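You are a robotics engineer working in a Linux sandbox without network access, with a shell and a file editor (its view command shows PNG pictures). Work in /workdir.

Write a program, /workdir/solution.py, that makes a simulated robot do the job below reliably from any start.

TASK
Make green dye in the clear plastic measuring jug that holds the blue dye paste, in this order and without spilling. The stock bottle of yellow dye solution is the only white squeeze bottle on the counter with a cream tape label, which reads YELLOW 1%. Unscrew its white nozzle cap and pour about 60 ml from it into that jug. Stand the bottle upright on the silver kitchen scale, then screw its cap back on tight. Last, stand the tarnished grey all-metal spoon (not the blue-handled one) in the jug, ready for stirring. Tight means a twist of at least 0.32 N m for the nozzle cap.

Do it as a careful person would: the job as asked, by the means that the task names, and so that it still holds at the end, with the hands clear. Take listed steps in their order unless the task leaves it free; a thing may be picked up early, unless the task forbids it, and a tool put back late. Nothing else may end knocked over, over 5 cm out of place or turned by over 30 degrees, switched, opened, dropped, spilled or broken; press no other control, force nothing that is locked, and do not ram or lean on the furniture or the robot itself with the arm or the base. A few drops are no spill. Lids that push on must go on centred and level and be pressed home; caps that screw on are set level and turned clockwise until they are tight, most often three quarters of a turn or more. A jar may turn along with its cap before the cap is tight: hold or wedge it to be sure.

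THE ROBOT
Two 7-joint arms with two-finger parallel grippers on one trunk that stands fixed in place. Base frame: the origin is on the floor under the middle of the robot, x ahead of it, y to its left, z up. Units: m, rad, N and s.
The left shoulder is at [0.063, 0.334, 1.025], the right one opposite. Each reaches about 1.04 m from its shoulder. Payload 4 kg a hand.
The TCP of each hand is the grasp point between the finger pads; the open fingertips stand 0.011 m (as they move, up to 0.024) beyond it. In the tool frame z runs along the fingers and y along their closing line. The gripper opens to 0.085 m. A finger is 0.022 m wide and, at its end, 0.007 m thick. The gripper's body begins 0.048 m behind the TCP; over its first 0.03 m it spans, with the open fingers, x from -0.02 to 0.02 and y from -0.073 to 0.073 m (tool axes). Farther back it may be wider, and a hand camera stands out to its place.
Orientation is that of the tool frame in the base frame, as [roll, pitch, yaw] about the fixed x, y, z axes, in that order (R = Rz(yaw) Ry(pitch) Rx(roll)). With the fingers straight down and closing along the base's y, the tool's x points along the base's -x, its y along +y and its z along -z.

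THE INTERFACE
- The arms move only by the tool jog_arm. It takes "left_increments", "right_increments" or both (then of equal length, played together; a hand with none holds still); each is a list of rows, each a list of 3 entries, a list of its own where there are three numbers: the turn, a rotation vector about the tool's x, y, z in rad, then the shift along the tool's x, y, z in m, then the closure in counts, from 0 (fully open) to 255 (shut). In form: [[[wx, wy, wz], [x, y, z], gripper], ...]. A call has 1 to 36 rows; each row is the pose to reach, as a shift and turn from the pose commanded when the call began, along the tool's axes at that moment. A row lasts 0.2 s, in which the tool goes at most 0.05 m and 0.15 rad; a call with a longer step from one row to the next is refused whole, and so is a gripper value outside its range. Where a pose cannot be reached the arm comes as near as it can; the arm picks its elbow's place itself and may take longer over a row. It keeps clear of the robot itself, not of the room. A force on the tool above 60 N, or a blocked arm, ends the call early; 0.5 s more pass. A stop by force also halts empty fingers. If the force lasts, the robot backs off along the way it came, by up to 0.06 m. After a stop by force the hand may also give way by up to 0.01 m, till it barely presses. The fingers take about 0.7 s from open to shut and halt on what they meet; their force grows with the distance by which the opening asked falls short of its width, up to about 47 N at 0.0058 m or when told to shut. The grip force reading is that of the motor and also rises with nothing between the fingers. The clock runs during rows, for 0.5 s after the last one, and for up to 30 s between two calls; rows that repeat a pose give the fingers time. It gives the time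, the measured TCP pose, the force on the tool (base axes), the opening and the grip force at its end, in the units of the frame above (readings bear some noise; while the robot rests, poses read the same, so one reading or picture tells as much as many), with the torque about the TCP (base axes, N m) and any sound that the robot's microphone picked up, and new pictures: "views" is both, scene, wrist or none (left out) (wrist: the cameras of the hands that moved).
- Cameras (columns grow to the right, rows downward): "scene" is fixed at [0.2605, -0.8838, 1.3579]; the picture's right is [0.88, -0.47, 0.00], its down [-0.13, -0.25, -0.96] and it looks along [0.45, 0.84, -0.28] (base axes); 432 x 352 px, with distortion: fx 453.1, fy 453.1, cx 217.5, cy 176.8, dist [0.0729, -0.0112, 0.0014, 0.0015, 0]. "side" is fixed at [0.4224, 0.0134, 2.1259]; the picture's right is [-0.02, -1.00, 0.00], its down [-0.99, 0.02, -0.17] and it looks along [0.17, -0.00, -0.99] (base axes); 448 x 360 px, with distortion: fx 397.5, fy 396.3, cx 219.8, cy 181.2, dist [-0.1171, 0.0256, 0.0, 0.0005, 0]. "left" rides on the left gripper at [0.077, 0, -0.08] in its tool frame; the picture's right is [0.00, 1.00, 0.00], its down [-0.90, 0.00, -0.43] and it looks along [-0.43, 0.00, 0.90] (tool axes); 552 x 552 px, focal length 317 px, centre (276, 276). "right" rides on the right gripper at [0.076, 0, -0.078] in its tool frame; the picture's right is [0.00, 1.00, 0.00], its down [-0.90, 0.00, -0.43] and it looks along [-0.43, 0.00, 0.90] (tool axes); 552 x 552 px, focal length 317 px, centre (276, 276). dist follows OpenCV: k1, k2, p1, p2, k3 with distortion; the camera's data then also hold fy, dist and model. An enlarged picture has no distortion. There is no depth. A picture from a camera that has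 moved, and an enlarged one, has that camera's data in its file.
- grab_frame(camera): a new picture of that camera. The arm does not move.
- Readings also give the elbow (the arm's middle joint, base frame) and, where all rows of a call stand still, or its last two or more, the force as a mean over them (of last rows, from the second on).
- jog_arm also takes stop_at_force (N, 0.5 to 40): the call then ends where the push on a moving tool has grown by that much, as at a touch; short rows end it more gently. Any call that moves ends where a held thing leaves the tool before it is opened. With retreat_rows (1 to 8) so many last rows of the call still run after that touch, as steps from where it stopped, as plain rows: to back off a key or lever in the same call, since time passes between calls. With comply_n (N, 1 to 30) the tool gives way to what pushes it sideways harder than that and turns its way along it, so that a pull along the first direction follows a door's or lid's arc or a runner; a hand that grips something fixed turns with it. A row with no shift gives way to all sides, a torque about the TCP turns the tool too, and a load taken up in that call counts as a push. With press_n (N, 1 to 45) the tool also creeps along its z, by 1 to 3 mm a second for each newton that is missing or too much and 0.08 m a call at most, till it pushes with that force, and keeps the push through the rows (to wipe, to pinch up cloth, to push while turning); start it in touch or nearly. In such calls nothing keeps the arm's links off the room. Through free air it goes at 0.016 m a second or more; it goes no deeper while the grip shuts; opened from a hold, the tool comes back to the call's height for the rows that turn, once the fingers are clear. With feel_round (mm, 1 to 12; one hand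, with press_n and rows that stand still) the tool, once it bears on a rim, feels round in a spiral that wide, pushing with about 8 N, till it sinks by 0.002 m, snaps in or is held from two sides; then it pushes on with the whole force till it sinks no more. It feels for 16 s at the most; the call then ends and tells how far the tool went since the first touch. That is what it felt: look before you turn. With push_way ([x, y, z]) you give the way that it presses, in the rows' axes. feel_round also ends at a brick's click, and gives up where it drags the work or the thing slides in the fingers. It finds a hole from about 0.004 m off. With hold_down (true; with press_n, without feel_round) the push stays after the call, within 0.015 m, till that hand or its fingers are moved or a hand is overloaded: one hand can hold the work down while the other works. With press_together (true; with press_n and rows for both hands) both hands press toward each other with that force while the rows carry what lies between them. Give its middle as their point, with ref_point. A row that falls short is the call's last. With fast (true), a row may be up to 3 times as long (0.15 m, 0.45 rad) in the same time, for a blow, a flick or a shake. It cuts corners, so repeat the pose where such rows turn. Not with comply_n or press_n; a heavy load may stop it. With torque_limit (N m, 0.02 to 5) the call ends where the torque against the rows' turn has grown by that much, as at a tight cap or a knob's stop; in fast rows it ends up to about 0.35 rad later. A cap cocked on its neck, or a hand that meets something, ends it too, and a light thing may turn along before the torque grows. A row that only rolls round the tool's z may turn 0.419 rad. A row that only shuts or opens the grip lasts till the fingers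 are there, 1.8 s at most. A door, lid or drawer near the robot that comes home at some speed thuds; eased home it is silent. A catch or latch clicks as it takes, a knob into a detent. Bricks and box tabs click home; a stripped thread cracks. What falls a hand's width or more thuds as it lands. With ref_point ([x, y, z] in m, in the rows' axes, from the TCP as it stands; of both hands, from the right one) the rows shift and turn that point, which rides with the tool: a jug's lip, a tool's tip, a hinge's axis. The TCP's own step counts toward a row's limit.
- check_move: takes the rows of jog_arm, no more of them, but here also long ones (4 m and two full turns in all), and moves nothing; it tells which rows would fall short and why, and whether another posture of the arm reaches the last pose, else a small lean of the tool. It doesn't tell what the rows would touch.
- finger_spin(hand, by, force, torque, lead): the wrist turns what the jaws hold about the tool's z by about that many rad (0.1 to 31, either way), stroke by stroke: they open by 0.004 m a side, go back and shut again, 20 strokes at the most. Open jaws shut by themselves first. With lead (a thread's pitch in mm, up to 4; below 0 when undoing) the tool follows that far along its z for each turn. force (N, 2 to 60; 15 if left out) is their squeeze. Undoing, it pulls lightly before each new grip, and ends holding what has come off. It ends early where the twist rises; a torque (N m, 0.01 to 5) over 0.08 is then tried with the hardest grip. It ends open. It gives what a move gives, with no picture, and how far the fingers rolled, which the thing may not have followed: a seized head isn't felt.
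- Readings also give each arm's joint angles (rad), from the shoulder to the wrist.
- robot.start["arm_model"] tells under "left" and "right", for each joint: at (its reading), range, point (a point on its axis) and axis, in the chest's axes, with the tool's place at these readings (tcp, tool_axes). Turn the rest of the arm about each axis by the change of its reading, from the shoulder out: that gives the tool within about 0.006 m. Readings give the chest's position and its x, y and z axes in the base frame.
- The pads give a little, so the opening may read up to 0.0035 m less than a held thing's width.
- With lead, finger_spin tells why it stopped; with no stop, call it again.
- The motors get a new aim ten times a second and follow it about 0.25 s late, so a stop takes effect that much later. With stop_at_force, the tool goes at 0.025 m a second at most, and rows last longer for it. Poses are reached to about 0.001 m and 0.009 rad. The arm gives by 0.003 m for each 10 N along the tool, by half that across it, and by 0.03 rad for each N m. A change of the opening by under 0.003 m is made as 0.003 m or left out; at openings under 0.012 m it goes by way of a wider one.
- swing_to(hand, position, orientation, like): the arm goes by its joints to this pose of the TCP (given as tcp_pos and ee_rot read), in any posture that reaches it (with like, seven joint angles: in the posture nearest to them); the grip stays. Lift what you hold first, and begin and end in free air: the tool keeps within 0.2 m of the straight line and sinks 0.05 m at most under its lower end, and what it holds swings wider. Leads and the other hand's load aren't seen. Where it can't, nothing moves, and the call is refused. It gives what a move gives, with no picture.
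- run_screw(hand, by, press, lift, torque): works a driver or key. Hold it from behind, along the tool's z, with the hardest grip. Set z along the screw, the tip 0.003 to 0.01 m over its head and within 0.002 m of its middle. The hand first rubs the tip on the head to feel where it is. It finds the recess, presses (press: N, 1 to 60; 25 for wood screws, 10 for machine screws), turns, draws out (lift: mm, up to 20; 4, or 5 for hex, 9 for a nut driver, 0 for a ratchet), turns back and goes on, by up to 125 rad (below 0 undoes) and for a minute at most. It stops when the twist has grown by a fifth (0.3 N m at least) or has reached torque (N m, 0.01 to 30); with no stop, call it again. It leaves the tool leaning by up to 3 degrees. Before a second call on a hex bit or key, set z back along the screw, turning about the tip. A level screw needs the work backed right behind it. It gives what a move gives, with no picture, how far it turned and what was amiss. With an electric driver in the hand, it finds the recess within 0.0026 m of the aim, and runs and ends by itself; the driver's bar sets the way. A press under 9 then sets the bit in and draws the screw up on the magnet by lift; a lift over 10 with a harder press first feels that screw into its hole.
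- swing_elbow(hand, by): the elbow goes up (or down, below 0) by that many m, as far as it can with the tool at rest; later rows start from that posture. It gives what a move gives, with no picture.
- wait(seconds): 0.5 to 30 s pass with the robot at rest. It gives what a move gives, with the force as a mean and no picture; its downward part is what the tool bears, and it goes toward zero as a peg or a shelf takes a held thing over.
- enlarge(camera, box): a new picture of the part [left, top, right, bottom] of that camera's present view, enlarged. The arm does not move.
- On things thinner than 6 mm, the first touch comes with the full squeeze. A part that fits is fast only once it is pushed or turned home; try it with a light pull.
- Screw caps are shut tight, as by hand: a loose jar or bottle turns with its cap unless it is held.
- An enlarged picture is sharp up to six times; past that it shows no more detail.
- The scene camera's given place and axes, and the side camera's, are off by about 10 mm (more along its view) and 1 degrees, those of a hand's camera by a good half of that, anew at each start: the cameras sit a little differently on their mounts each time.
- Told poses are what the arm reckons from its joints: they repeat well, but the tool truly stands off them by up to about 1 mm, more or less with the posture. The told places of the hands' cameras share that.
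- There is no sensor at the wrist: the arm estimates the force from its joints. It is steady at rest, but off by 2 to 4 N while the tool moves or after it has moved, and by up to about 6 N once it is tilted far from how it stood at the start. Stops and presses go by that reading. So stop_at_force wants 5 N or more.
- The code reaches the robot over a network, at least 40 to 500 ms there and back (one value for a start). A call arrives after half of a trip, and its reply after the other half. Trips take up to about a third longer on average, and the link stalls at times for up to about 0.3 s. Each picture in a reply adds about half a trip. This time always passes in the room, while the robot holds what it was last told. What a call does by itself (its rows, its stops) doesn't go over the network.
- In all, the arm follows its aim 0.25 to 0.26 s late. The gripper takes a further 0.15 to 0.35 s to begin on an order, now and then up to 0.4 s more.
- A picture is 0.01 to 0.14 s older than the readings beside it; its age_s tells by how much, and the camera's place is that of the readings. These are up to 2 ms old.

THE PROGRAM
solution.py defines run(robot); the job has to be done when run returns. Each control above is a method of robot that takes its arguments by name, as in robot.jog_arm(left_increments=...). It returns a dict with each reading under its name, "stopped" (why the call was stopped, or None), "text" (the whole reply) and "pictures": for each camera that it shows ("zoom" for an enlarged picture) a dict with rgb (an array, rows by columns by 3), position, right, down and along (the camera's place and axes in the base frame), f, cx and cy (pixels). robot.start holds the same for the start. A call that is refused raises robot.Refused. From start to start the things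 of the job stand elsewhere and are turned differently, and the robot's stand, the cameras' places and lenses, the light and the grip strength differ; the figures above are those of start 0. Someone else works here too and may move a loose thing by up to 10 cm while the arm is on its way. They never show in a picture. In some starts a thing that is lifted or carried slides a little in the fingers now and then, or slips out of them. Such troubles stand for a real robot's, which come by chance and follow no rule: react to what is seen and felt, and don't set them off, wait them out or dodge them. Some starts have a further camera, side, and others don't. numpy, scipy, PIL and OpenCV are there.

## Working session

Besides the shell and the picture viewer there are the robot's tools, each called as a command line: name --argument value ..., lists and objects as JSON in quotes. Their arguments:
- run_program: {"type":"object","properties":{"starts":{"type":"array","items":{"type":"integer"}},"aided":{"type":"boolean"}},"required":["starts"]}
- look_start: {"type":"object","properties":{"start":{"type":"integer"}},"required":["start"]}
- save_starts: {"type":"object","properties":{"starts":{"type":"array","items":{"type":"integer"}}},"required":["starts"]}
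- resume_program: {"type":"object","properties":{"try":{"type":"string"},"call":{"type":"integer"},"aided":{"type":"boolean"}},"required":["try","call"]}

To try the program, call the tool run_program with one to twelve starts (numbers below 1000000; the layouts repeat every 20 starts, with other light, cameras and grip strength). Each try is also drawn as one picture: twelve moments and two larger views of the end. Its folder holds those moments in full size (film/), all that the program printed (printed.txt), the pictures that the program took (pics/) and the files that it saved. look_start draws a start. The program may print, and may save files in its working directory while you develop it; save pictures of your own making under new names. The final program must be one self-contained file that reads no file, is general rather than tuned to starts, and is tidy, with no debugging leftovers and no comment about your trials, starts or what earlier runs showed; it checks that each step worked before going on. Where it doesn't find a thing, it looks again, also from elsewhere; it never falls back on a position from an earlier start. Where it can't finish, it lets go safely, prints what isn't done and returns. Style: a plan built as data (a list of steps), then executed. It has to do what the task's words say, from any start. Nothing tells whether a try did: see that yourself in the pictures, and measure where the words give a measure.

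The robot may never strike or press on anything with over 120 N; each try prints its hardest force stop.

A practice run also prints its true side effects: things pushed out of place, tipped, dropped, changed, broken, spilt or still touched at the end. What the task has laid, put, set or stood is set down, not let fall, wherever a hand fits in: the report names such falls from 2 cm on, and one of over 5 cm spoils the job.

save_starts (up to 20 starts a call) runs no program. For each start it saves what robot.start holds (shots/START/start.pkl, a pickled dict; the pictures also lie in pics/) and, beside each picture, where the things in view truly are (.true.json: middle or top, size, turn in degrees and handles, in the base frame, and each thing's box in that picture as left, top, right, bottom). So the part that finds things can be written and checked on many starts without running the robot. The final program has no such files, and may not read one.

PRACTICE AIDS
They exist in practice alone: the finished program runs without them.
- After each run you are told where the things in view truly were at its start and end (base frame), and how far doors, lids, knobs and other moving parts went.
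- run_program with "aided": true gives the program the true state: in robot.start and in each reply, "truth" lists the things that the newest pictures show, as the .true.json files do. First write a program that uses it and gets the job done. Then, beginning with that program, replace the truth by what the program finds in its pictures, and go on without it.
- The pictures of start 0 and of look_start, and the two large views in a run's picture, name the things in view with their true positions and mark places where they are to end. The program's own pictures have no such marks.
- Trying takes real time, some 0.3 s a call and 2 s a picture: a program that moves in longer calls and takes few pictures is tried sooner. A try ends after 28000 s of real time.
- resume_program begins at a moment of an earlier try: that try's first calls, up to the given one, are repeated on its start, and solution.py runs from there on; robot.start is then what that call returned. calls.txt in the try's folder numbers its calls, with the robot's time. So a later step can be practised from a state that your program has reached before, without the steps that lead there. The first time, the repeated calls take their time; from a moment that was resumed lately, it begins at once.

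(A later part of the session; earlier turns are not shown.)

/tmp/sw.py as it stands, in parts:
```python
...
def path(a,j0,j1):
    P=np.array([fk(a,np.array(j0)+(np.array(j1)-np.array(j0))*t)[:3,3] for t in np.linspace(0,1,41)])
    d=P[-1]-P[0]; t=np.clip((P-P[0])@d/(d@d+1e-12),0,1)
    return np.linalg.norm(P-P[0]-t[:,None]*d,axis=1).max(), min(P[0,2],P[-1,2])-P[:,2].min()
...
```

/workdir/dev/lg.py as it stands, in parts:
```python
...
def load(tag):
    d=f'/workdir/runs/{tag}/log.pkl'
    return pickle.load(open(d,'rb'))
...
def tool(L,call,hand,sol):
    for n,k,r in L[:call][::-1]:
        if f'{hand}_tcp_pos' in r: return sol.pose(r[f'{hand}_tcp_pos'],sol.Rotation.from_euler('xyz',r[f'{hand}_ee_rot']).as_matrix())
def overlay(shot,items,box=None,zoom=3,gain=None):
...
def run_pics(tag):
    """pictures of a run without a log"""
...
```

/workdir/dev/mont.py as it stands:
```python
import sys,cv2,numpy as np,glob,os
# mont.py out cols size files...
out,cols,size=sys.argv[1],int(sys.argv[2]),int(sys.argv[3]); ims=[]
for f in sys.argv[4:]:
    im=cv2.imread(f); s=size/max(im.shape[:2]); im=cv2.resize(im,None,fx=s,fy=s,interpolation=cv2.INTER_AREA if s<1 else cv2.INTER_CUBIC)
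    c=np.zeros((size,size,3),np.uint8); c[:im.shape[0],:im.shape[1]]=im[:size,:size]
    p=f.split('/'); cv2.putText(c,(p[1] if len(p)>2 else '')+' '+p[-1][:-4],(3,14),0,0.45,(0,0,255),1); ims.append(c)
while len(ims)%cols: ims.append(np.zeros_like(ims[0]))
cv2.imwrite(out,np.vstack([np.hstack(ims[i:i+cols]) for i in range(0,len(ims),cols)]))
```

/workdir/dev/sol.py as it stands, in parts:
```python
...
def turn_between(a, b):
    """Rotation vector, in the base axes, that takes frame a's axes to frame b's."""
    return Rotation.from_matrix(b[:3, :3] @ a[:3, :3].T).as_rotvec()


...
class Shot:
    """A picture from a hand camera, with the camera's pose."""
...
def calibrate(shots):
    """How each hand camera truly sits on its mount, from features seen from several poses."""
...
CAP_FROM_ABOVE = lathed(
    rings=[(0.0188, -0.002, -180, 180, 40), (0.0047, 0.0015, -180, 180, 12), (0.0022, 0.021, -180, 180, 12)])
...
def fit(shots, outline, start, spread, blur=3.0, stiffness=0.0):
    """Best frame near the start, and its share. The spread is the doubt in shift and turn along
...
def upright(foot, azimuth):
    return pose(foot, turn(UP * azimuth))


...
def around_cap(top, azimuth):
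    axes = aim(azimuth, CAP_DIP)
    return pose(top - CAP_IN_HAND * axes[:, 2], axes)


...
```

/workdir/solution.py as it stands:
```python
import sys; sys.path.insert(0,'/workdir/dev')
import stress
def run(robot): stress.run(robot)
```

```bash
cd /workdir; cp dev/final.py solution.py; cp dev/final.py dev/final_v38.py; cat runs/038_start61/lines.txt | grep -v "bottle fits" | cut -c1-220; for d in runs/038_*; do echo $d; grep -E "cap gap|held up|pull lifts" $d/lines.txt | cut -c1-80 | tr '\n' ';'; echo; done
```

```text
  0     0 == find the bottle, jug, scale and spoon
 20    56  10 views, 354 features, mounts [array([ 0.3, -2.2, -2.5]), array([-4.2,  0.7,  3.9])]
 20    56  left dazzled False
 20    56  right dazzled True
 20    56  bottle at [ 0.7686 -0.1088] 0
 20    56  jug at [0.6482 0.0307] -150
 20    56  scale at [ 0.746  -0.2956] 1
 20    56  spoon at [0.6569 0.4282] -90
 20    56 == take hold of the stock bottle
 20    56  approach 12.5 merit 0.024
 24    80  bottle near [ 0.771  -0.1098] 0.79
 26    81  bottle near [ 0.7701 -0.1101] 0.87
 29    85  standing bottle [0.4, 0.8, 0.8, 0.8, 0.8, 0.8, 0.8, 0.8, 0.8]
 29    85  sight error -0.8
 29    85  held bottle [-1.9 -0.6 -0.6] [ 0.3 -0.5  0. ]
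 29    85 == unscrew its cap
 32    94  cap from above [0.6 1.3 0. ] 0.39
 71   164  held cap [1.5 0.4 0.5] [-0.4  1.2  0. ] 0.52
 72   165  pull lifts the left hand by 0.1
 74   168  standing bottle [0.48, 0.48, 0.73, 0.73, 0.73, 0.71, 0.71, 0.71, 0.42]
 74   168  sight error -0.7
 74   168  held bottle [-1.5 -0.6 -0.6] [ 0.1 -1.1  0. ]
 74   168 == pour 60 ml into the jug
 77   174  held bottle [-1.6 -0.5 -0.9] [ 0.2 -0.7  0. ]
 79   179  held bottle [-1.3 -1.  -0.7] [ 0.2 -0.5 -0.2]
 84   185  held bottle [-1.1 -0.9 -0.4] [ 0.2 -0.5 -0.1]
 84   185  level [(169.0, 0.047)] noise 0.0015
 86   190  held bottle [-1.6 -0.9 -0. ] [ 0.2 -0.5  0. ]
 89   199  tilt 84.97 reached 84.79
 92   208  held bottle [-1.3 -0.7 -0.4] [ 0.1 -0.6 -0.1]
 92   208  level [(106.5, 0.047)] noise 0.0014
 92   208 == the bottle held 169 ml and now holds 106 ml
 92   208  full 169.0 now 106.5 poured 62.5 lag 1.99
 92   208 == stand the bottle on the scale
 94   211  approach -40.0 merit 0.030
 96   212  held bottle [-2.2 -0.9 -0.5] [ 0.1 -1.2 -2.7]
 98   219  held bottle [-1.9 -1.5 -0.4] [ 0.  -1.3 -2.9]
101   222  held bottle [-1.7 -1.2 -0.4] [ 0.1 -1.2 -2.9]
103   226  left stopped: stopped in row 8 (left hand): the force on the tool changed by as much as was asked; the commanded pose now lies on the row's line, as far along as the tool got
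103   226  touched True at -0.5 mm
106   230  stands [ 0.7378 -0.2963  0.9173] lean 0.2
109   234  standing bottle [0.51, 0.8, 0.8, 0.8, 0.8, 0.8, 0.8, 0.77, 0.4]
109   234  sight error -1.7
109   234  held bottle [ 0.7 -1.4  0.3] [ 0.7 -0.4 -0. ]
109   234 == screw its cap on tight
112   240  held cap [-4.  -0.   5.4] [-1.4  1.5 -0. ] 0.39
112   240  neck [ 0.9  0.1 -0.1] 0.68
114   244  miss [ 0.1  0.4 -0. ] held up [ 0.2 -0.2  0.1]
116   246  cap gap 5.0 0.28
116   246  held up [ 0.2 -0.2  1.2]
117   248  pull lifts the left hand by 0.0
120   252  held cap [-2.2 -0.7  3.5] [1.3 1.2 0. ] 0.33
120   252  neck [-0.  -0.5  0.2] 0.80
122   256  miss [ 0.3  0.4 -0. ] held up [-0.2 -0.1 -0. ]
124   258  cap gap 10.4 0.53
124   258  held up [-0.1  0.1  0.2]
125   260  pull lifts the left hand by 0.0
128   263  held cap [-1.8  0.6  5.9] [1.7 0.  0. ] 0.33
128   263  neck [-0.2  0.3 -0. ] 0.75
130   268  miss [-0.  0. -0.] held up [-0.4 -0.   0.1]
132   270  cap gap -0.4 0.30
132   270  held up [-0.  -0.4 -0.2]
133   272  pull lifts the left hand by 0.0
136   275  held cap [0.2 0.2 5.5] [2. 0. 0.] 0.33
136   275  neck [-3.4 -0.1 -0.1] 0.78
138   279  miss [-0.1 -0.1 -0. ] held up [-0.  -0.   0.2]
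140   282  cap gap 11.6 0.36
140   282  held up [ 0.1 -0.3 -0.5]
141   283  pull lifts the left hand by 0.0
144   286  held cap [-0.4  0.   4.3] [2.7 0.1 0. ] 0.33
144   286  neck [-2.1 -2.9 -0.1] 0.83
146   291  miss [ 0.   0.3 -0. ] held up [ 0.2 -0.9  0.8]
148   293  cap gap 11.4 0.33
148   293  held up [ 0.1 -0.9 -0.6]
149   294  pull lifts the left hand by -0.1
152   298  held cap [-0.1 -0.1  5.6] [1.6 0.6 0. ] 0.33
152   298  neck [ 1.9 -2.5  0.1] 0.83
154   302  miss [ 0.3 -0.5 -0. ] held up [ 0.1 -0.3 -0.4]
156   304  cap gap -0.4 0.26
156   304  held up [ 0.6 -0.3 -0.2]
157   306  pull lifts the left hand by 0.0
160   309  held cap [-0.2  0.1  5.6] [1.4 0.6 0. ] 0.33
160   309  neck [ 3.1 -0.2  0.1] 0.83
162   314  miss [ 0.1 -0.2 -0. ] held up [-0.4  0.5  0.6]
164   316  cap gap -0.4 0.37
164   316  held up [0.1 0.1 0.3]
165   318  turned 96 twist 0.05 slack -0.10
170   331  turned 190 twist 0.15 slack -0.20
175   342  turned 286 twist -0.08 slack -0.10
180   353  turned 381 twist -0.03 slack -0.14
185   368  turned 477 twist 0.27 slack -0.41
190   383  turned 573 twist 0.08 slack -0.23
195   398  turned 668 twist 0.07 slack -0.21
200   413  right stopped: stopped in row 22 (right hand): the torque grew by the amount asked; the commanded pose is now the measured one
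200   413  turned 728 twist -0.29 slack -0.14
201   414  right stopped: stopped in row 4 (right hand): the torque grew by the amount asked; the commanded pose is now the measured one
202   414  cap gap -0.2 0.31
204   418 == let go of the bottle
208   426  bottle near [ 0.7376 -0.2979] 0.73
209   428 == pick up the grey spoon
212   438  spoon near [0.6598 0.4288] 0.83
214   440  spoon near [0.6598 0.4298] 0.81
219   451 == stand the spoon in the jug
226   464  held spoon [ 0.8  1.4 -0.5] [ 3.4  0.2 -0. ] 0.70 0.70 width 0.0133
229   466  held spoon [ 0.9  1.6 -0.8] [-3.9  0.4 -0.4] 0.60 0.62 width 0.0133
232   468  held spoon [-0.4  1.6 -0.3] [ 0.1 -0.8 -0.2] 0.52 0.51 width 0.0133
237   474  spoon stands [0.641 0.066 0.904] [-0.15  0.62 -0.77] 0.71
237   474 == take the hands clear
241   481 == done, with about 62 ml poured
rss 584 MB cpu 25
runs/038_start61
 72   165  pull lifts the left hand by 0.1;114   244  miss [ 0.1  0.4 -0. ] held up [ 0.2 -0.2  0.1];116   246  cap gap 5.0 0.28;116   246  held up [ 0.2 -0.2  1.2];117   248  pull lifts the left hand by 0.0;122   256  miss [ 0.3  0.4 -0. ] held up [-0.2 -0.1 -0. ];124   258  cap gap 10.4 0.53;124   258  held up [-0.1  0.1  0.2];125   260  pull lifts the left hand by 0.0;130   268  miss [-0.  0. -0.] held up [-0.4 -0.   0.1];132   270  cap gap -0.4 0.30;132   270  held up [-0.  -0.4 -0.2];133   272  pull lifts the left hand by 0.0;138   279  miss [-0.1 -0.1 -0. ] held up [-0.  -0.   0.2];140   282  cap gap 11.6 0.36;140   282  held up [ 0.1 -0.3 -0.5];141   283  pull lifts the left hand by 0.0;146   291  miss [ 0.   0.3 -0. ] held up [ 0.2 -0.9  0.8];148   293  cap gap 11.4 0.33;148   293  held up [ 0.1 -0.9 -0.6];149   294  pull lifts the left hand by -0.1;154   302  miss [ 0.3 -0.5 -0. ] held up [ 0.1 -0.3 -0.4];156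   304  cap gap -0.4 0.26;156   304  held up [ 0.6 -0.3 -0.2];157   306  pull lifts the left hand by 0.0;162   314  miss [ 0.1 -0.2 -0. ] held up [-0.4  0.5  0.6];164   316  cap gap -0.4 0.37;164   316  held up [0.1 0.1 0.3];202   414  cap gap -0.2 0.31;
runs/038_start62
 57   152  pull lifts the left hand by 0.0; 99   231  miss [ 0.1 -0.5 -0. ] held up [0.4 0.2 1.8];101   233  cap gap 5.0 1.07;101   233  held up [0.5 0.  1.9];124   286  cap gap 0.6 0.77;
runs/038_start648316
 57   150  pull lifts the left hand by 0.2; 99   226  miss [ 0.7  0.5 -0. ] held up [-0.4  0.1  2.3];101   228  cap gap 4.8 0.74;101   228  held up [-0.5  0.4  2.3];124   276  cap gap 0.4 0.88;
runs/038_start69
 57   152  pull lifts the left hand by 0.0; 99   233  miss [-0.   0.5 -0. ] held up [-0.1 -0.3  4.5];101   235  cap gap 5.0 0.71;101   235  held up [ 0.2 -0.3  0.2];124   286  cap gap 0.4 0.75;
runs/038_start72
 57   155  pull lifts the left hand by 0.0; 99   237  miss [ 0.3  0.2 -0. ] held up [0.1 0.1 1.6];101   239  cap gap 5.0 0.94;101   239  held up [ 0.  -0.1  1.8];124   291  cap gap 0.6 0.78;
runs/038_start73
 57   148  pull lifts the left hand by 0.1; 99   224  miss [-0.2 -0.1  0. ] held up [0.3 0.5 1.9];101   226  cap gap 5.0 0.93;101   226  held up [-0.6  0.7  2.3];124   277  cap gap 1.0 0.83;
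runs/038_start74
 57   169  pull lifts the left hand by -0.2; 99   260  miss [-0.2 -0.2 -0. ] held up [0.6 0.6 2.7];101   262  cap gap 4.8 0.87;101   262  held up [1.  0.3 2.6];130   333  cap gap 0.4 0.63;
runs/038_start75
 57   148  pull lifts the left hand by 0.1; 99   224  miss [-0.2  0.2 -0. ] held up [0.  0.2 3.3];101   226  cap gap 5.0 0.73;101   226  held up [ 0.7 -0.1 -0.2];125   280  cap gap 0.6 0.61;
```

```bash
cd /workdir; grep -H "miss \[" runs/0[2-3]*/lines.txt | sed -E 's/.*runs\/([^/]*)\/.*held up/\1/; s/^runs\/([^/]*)\/.*held up/\1/' | awk '{gsub(/[\[\]]/," "); print $1, $NF}' | sort -k2 -n | awk '{printf "%s:%s  ", $1,$2} END {print ""}'; echo; grep -H -A2 "miss \[" runs/0[2-3]*/lines.txt | grep "cap gap" | awk '{print $(NF-1)"/"$NF}' | sort -n | tr '\n' ' '; cd dev; R=/workdir/runs/038_start61/pics; ls $R | grep png | tr '\n' ' '
```

```text
038_start61:-0.4  038_start61:-0.  038_start61:0.1  038_start61:0.1  038_start61:0.2  038_start61:0.6  038_start61:0.8  022_start50:1.  023_start50:1.2  020_start29:1.5  038_start72:1.6  023_start60:1.8  038_start62:1.8  022_start47:1.9  038_start73:1.9  020_start38:2.  020_start35:2.1  020_start25:2.2  020_start28:2.2  036_start61:2.2  038_start648316:2.3  022_start59:2.4  023_start48:2.4  020_start33:2.5  036_start67:2.5  037_start700032:2.5  020_start39:2.6  020_start40:2.6  023_start44:2.6  022_start51:2.7  037_start700002:2.7  038_start74:2.7  020_start34:2.8  022_start42:2.8  036_start68:2.9  020_start37:3.  022_start43:3.  023_start57:3.  020_start27:3.1  020_start36:3.1  023_start49:3.1  023_start55:3.1  023_start58:3.1  022_start41:3.2  022_start46:3.2  023_start52:3.2  023_start54:3.2  036_start71:3.2  022_start56:3.3  038_start75:3.3  022_start53:3.7  036_start63:3.7  037_start700058:3.7  037_start75:4.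  023_start53:4.2  038_start69:4.5  037_start73:6.4  037_start73:6.5  036_start62:7.3  037_start69:7.3  037_start74:7.3  036_start648316:7.4  037_start648316:7.4  037_start72:7.4  036_start648316:7.5  037_start72:7.5  037_start74:7.5  037_start74:7.5  037_start74:7.6  036_start648316:7.7  037_start648316:7.7  037_start648316:7.8  037_start648316:7.8  037_start648316:8.2  037_start648316:8.2  037_start648316:8.3  037_start648316:8.3  036_start68:8.7  037_start74:9.  036_start71:9.1  

-0.4/0.26 -0.4/0.30 -0.4/0.37 4.6/0.81 4.6/0.96 4.6/0.97 4.8/0.26 4.8/0.61 4.8/0.74 4.8/0.80 4.8/0.82 4.8/0.82 4.8/0.83 4.8/0.86 4.8/0.87 4.8/0.87 4.8/0.89 4.8/0.89 4.8/0.90 4.8/0.90 4.8/0.91 4.8/0.91 4.8/0.92 4.8/0.93 4.8/0.96 4.8/0.97 4.8/1.01 4.8/1.01 4.8/1.01 4.8/1.01 4.8/1.06 4.8/1.07 4.8/1.08 4.8/1.12 4.8/1.13 5.0/0.28 5.0/0.64 5.0/0.65 5.0/0.71 5.0/0.73 5.0/0.77 5.0/0.78 5.0/0.80 5.0/0.87 5.0/0.91 5.0/0.92 5.0/0.93 5.0/0.94 5.0/0.98 5.0/0.99 5.0/1.01 5.0/1.07 5.2/0.66 5.2/0.86 5.2/0.92 5.4/0.24 5.4/0.25 5.4/0.26 5.4/0.70 5.6/0.65 5.8/0.29 10.2/0.28 10.4/0.30 10.4/0.41 10.4/0.46 10.4/0.53 10.6/0.32 10.6/0.44 10.6/0.48 10.8/0.32 10.8/0.48 11.0/0.23 11.0/0.33 11.0/0.45 11.0/0.51 11.4/0.33 11.6/0.36 11.6/0.43 000_left.png 000_right.png 000_scene.png 000_side.png 002_right.png 005_right.png 008_left.png 011_left.png 014_left.png 016_left.png 019_left.png 022_right.png 024_right.png 027_right.png 033_left.png 035_left.png 039_left.png 043_right.png 091_right.png 094_left.png 098_left.png 100_left.png 103_right.png 106_left.png 108_left.png 109_right.png 116_left.png 118_right.png 120_left.png 123_left.png 124_right.png 126_left.png 131_left.png 135_left.png 138_right.png 143_left.png 147_right.png 152_left.png 156_right.png 160_left.png 165_right.png 169_left.png 173_right.png 178_left.png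 182_right.png 187_left.png 191_right.png 195_left.png 238_left.png 245_left.png 249_left.png 251_left.png 259_right.png 262_right.png 263_left.png 264_right.png 266_left.png 267_right.png 269_left.png 270_right.png 274_left.png 275_right.png 
```

```bash
cd /workdir/dev; R=/workdir/runs/038_start61/pics; python mont.py /tmp/m1.png 3 500 $R/091_right.png $R/138_right.png $R/191_right.png $R/143_left.png $R/195_left.png $R/238_left.png
```

```text
(no output)
```

View /tmp/m1.png

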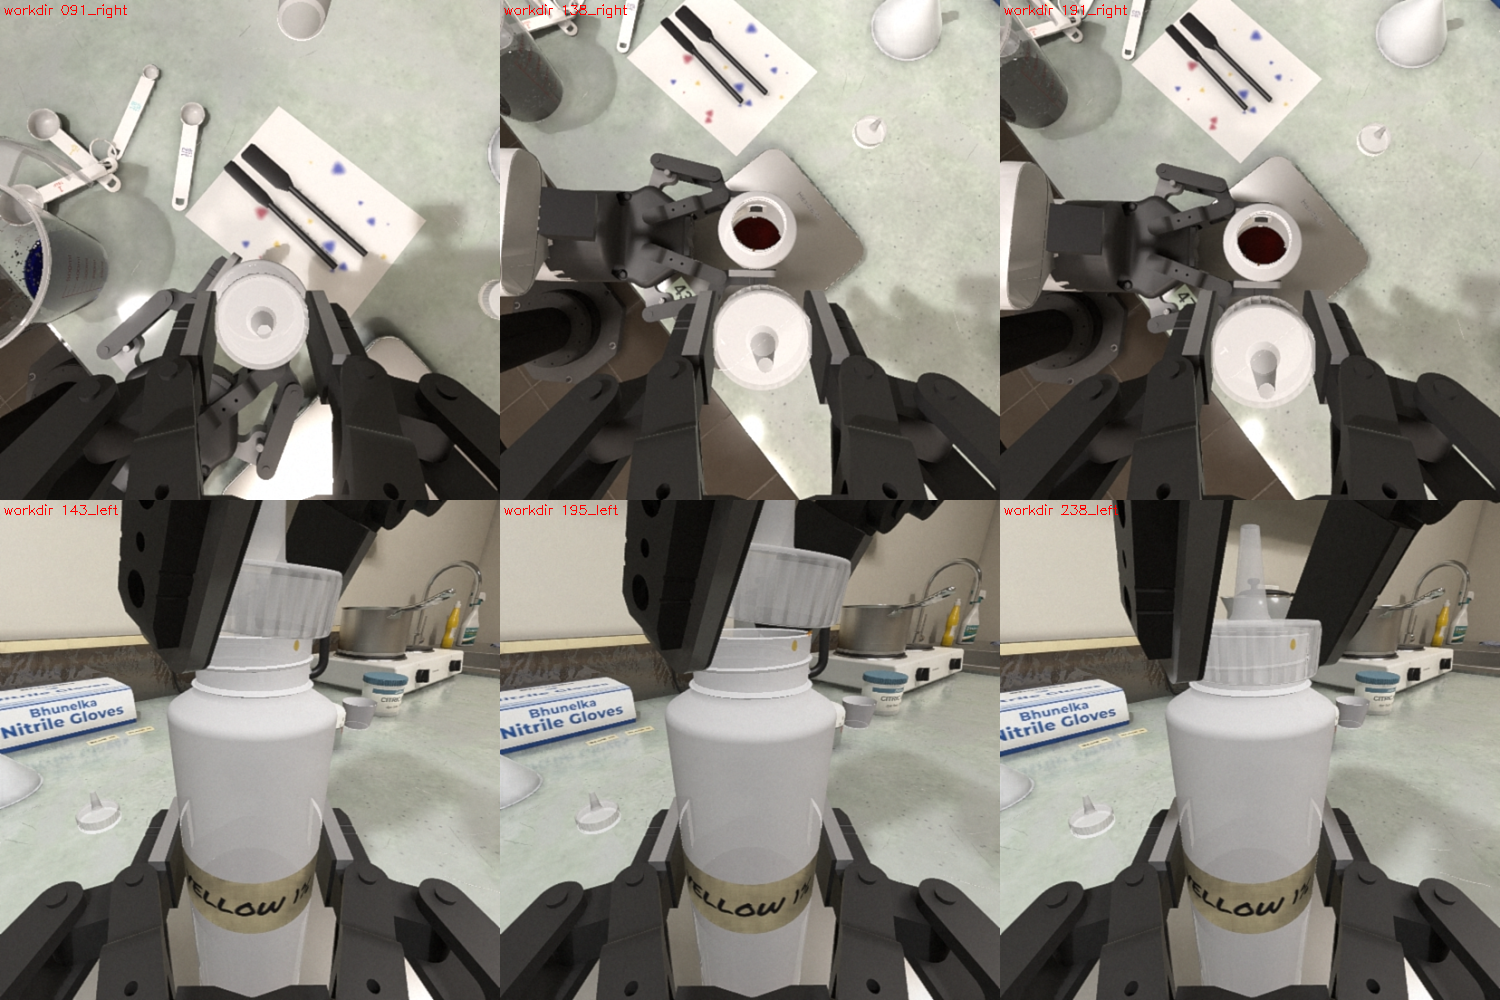

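```bash
cd /workdir/dev; cat lg.py; cat wrap.py; sed -n 85,145p /workdir/runs/038_start61/calls.txt | cut -c1-150
```

```text
import pickle,sys,numpy as np,cv2,glob
np.set_printoptions(precision=4,suppress=True,linewidth=190)
def load(tag):
    d=f'/workdir/runs/{tag}/log.pkl'
    return pickle.load(open(d,'rb'))
def pic(p):
    q=dict(p); q['rgb']=cv2.imdecode(p['png'],1); return q
def truth(r,name):
    for t in r.get('truth') or []:
        if name in t.get('name',''): return t

def shots_of(tag, sol):
    """all shots by call number, calibrated mounts; cached"""
    import os
    D=load(tag); L=D['log']; cache=f'/tmp/mounts_{tag}.pkl'
    grabs=[(i+1,k['camera'],pic(r['pictures'][k['camera']])) for i,(n,k,r) in enumerate(L) if n=='grab_frame']
    if os.path.exists(cache): mounts=pickle.load(open(cache,'rb'))
    else:
        n=int([l for l in D['lines'] if 'views' in l][0].split()[2])
        mounts,_=sol.calibrate([sol.Shot(p,h,np.eye(4)) for c,h,p in grabs[:n]]); pickle.dump(mounts,open(cache,'wb'))
    return L,mounts,{c:(h,p) for c,h,p in grabs}
def tool(L,call,hand,sol):
    for n,k,r in L[:call][::-1]:
        if f'{hand}_tcp_pos' in r: return sol.pose(r[f'{hand}_tcp_pos'],sol.Rotation.from_euler('xyz',r[f'{hand}_ee_rot']).as_matrix())
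def overlay(shot,items,box=None,zoom=3,gain=None):
    box=box or (0,0,552,552)
    im=shot.rgb[box[1]:box[3],box[0]:box[2],::-1]
    if gain: im=(im-gain[0])*255/(gain[1]-gain[0])
    im=cv2.resize(np.uint8(np.clip(im,0,255)),None,fx=zoom,fy=zoom,interpolation=cv2.INTER_CUBIC)
    for (outline,frame),col in zip(items,[(0,0,255),(0,200,0),(255,0,0)]):
        eye=(np.linalg.inv(frame)@shot.pose)[None,:3,3]
        P,_=outline(np.float32(eye)); uv=shot.project(P[0]@frame[:3,:3].T+frame[:3,3])
        for u in (uv-box[:2]+0.5)*zoom-0.5: cv2.circle(im,(int(round(u[0]*4)),int(round(u[1]*4))),6,col,-1,cv2.LINE_AA,2)
    return im

def run_pics(tag):
    """pictures of a run without a log"""
    import json,os
    out=[]
    for f in sorted(glob.glob(f'/workdir/runs/{tag}/pics/*.json')):
        if os.path.basename(f).startswith('000'): continue
        d=json.load(open(f)); d['rgb']=cv2.imread(f[:-5]+'.png')[...,::-1]; out.append((os.path.basename(f)[:-5],d))
    return out
"""dev wrapper: logs every call, adds truth to reports"""
import sys,pickle,traceback,time; sys.path.insert(0,'/workdir/dev')
import numpy as np, cv2
import sol
np.set_printoptions(precision=4,suppress=True,linewidth=170)
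PEEK=True
class Proxy:
    def __init__(s,robot): s._r=robot; s.start=robot.start; s.Refused=robot.Refused; s.log=[]; s.lines=[]; s.clock=0
    def __getattr__(s,name):
        f=getattr(s._r,name)
        def g(**kw):
            r=f(**kw); s.clock=r.get('clock',s.clock)
            k={a:b for a,b in r.items() if a!='pictures'}
            k['pictures']={c:{**{a:b for a,b in p.items() if a!='rgb'},'png':cv2.imencode('.png',np.asarray(p['rgb']))[1]} for c,p in (r.get('pictures') or {}).items()}
            s.log.append((name,kw,k)); return r
        return g
def run(robot,main=None,quiet=False):
    p=Proxy(robot)
    def report(t):
        if not t: return
        line=f'{len(p.log):3d} {p.clock:5.0f}{t}'; p.lines.append(line)
        if not quiet: print(line)
    sol.report=report
    sol.print=lambda t:(p.lines.append(f'{len(p.log):3d} {p.clock:5.0f} == {t}'),print(f'== {t}') if not quiet or t.startswith(('stopped','done')) else None)
    def peek(job):
        c=job.right.look(); u=c.project(sol.place(job.places['scale'],[-0.103,0,0.018])); u=np.clip(u,50,500)
        p.enlarge(camera='right',box=[int(u[0]-45),int(u[1]-45),int(u[0]+45),int(u[1]+45)])
    if PEEK and not any(w=='peek' for w,_ in sol.PLAN): sol.PLAN.insert([f for _,f in sol.PLAN].index(sol.let_go_of_bottle)+1,('peek',peek))
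    try: (main or sol.run)(p)
    except Exception: traceback.print_exc(file=sys.stdout)
    import resource; u=resource.getrusage(resource.RUSAGE_SELF); p.lines.append(f'rss {u.ru_maxrss//1024} MB cpu {u.ru_utime:.0f}')
    pickle.dump({'log':p.log,'lines':p.lines,'start':{k:v for k,v in robot.start.items() if k!='pictures'}},open('log.pkl','wb'))
    open('lines.txt','w').write('\n'.join(p.lines)+'\n')
85 189.9 s jog_arm
86 190.0 s grab_frame
87 190.9 s grab_frame
88 191.8 s jog_arm
89 199.3 s jog_arm
90 205.6 s jog_arm
91 208.2 s wait
92 208.2 s grab_frame
93 210.9 s swing_to
94 211.0 s grab_frame
95 211.9 s jog_arm
96 212.0 s grab_frame
97 218.7 s jog_arm
98 218.7 s grab_frame
99 219.5 s grab_frame
100 221.8 s jog_arm
101 221.9 s grab_frame
102 224.0 s jog_arm
103 226.2 s jog_arm
104 227.8 s jog_arm
105 229.9 s wait
106 230.0 s grab_frame
107 231.4 s jog_arm
108 234.1 s jog_arm
109 234.2 s grab_frame
110 238.5 s swing_to
111 239.9 s jog_arm
112 240.0 s grab_frame
113 242.5 s jog_arm
114 244.5 s jog_arm
115 246.5 s jog_arm
116 246.6 s grab_frame
117 248.3 s jog_arm
118 249.7 s jog_arm
119 251.7 s jog_arm
120 251.8 s grab_frame
121 254.1 s jog_arm
122 256.1 s jog_arm
123 258.3 s jog_arm
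124 258.4 s grab_frame
125 259.8 s jog_arm
126 261.2 s jog_arm
127 263.2 s jog_arm
128 263.3 s grab_frame
129 265.9 s jog_arm
130 267.9 s jog_arm
131 269.9 s jog_arm
132 270.0 s grab_frame
133 271.5 s jog_arm
134 272.9 s jog_arm
135 274.9 s jog_arm
136 275.0 s grab_frame
137 277.3 s jog_arm
138 279.3 s jog_arm
139 281.5 s jog_arm
140 281.6 s grab_frame
141 283.1 s jog_arm
142 284.5 s jog_arm
143 286.5 s jog_arm
144 286.6 s grab_frame
145 288.9 s jog_arm
```

```bash
cd /workdir/dev; cat > /tmp/t61.py <<'EOF'
import sys; sys.path.insert(0,'/workdir/dev')
import sol,lg,numpy as np,cv2
from sol import *
tag='038_start61'
P=lg.run_pics(tag); L=lg.load(tag)['log']
grabs=[i+1 for i,(n,k,r) in enumerate(L) if n=='grab_frame']
print(len(P),len(grabs))
mounts,n=calibrate([Shot(p,name.split('_')[1],np.eye(4)) for name,p in P[:10]]); print(n,[(m[:3,3]*1000).round(1) for m in mounts.values()])
nominal=np.linalg.inv(around_cap(np.zeros(3),0))@upright(np.zeros(3),0)
ims=[]
for (name,p),c in zip(P,grabs):
    if 'right' in name and c>70 and c<165:
        at=lg.tool(L,c,'right',sol); s=Shot(p,'right',mounts['right'],False)
        out=[]
        for doubt in (1,2.5):
            seen,part=fit([s],CAP_FROM_ABOVE,at@nominal,np.multiply([0.002,0.002,0.002,0.05,0.05,0],doubt),4*doubt**.5,0.01)
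            ch=np.linalg.inv(at@nominal)@seen
            out.append(f'{(ch[:3,3]*1000).round(1)} {np.degrees(turn_between(np.eye(4),ch)).round(1)} {part:.2f}')
        w=[r['right_grip_width'] for n,k,r in L[:c] if 'right_grip_width' in r][-1]
        print(name,c,w,*out,sep=' | ')
        ims.append(lg.overlay(s,[(CAP_FROM_ABOVE,seen)],(200,270,380,470),2))
cv2.imwrite('/tmp/m1.png',np.vstack([np.hstack(ims[:5]),np.hstack(ims[5:10])]))
EOF
python /tmp/t61.py
```

```text
58 58
775 [array([ 0.4, -2.4, -2.7]), array([-4.2,  0.9,  4.8])]
091_right | 71 | 0.038 | [ 1.2  0.4 -1.5] [0.6 1.3 0. ] 0.91 | [ 1.1  0.4 -1.6] [ 0.6  1.3 -0. ] 0.91
103_right | 81 | 0.0372 | [-1.5  0.   1.4] [-0.6 -1.7 -0. ] 0.80 | [-1.5  0.   1.5] [-0.6 -1.7 -0. ] 0.80
109_right | 87 | 0.0372 | [-1.1  0.3  1.4] [-0.8 -1.6 -0. ] 0.80 | [-1.   0.3  1.6] [-0.8 -1.6 -0. ] 0.80
118_right | 94 | 0.0372 | [-3.3  0.2  2.7] [-0.3 -3.4  0. ] 0.88 | [-3.3  0.2  2.9] [-0.3 -3.5  0. ] 0.88
124_right | 99 | 0.0372 | [-3.4  0.2  2.8] [-0.4 -3.5 -0. ] 0.86 | [-3.4  0.2  2.9] [-0.4 -3.5 -0. ] 0.88
138_right | 112 | 0.0372 | [-5.1  0.3  4.9] [-0.1 -4.6 -0. ] 0.86 | [-5.   0.4  5.1] [-0.1 -4.6  0. ] 0.88
147_right | 120 | 0.0372 | [-7.4 -0.6  6.9] [-0.2 -5.5 -0. ] 0.86 | [-7.2 -0.6  7.4] [-0.1 -5.7 -0. ] 0.89
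156_right | 128 | 0.0369 | [-6.4 -0.1  6.7] [ 2.7  4.4 -0. ] 0.45 | [-9.6  0.  10. ] [-0.4 -7.   0. ] 0.81
165_right | 136 | 0.0369 | [-7.3  0.2  6. ] [-1.7  1.6 -0. ] 0.42 | [-9.4  0.2 10.3] [-0.1 -6.9 -0. ] 0.81
173_right | 144 | 0.0369 | [-6.4  0.1  7.4] [ 1.4  4.7 -0. ] 0.64 | [-9.7  0.2 10.2] [-0.1 -6.8 -0. ] 0.84
182_right | 152 | 0.0369 | [-6.6 -0.   7.2] [1.9 4.5 0. ] 0.64 | [-9.8  0.2 10. ] [-0.1 -7.   0. ] 0.84
191_right | 160 | 0.0369 | [-6.8  0.2  7.3] [ 0.1  4.3 -0. ] 0.58 | [-10.    0.3  10.1] [-0.1 -6.8 -0. ] 0.81
```

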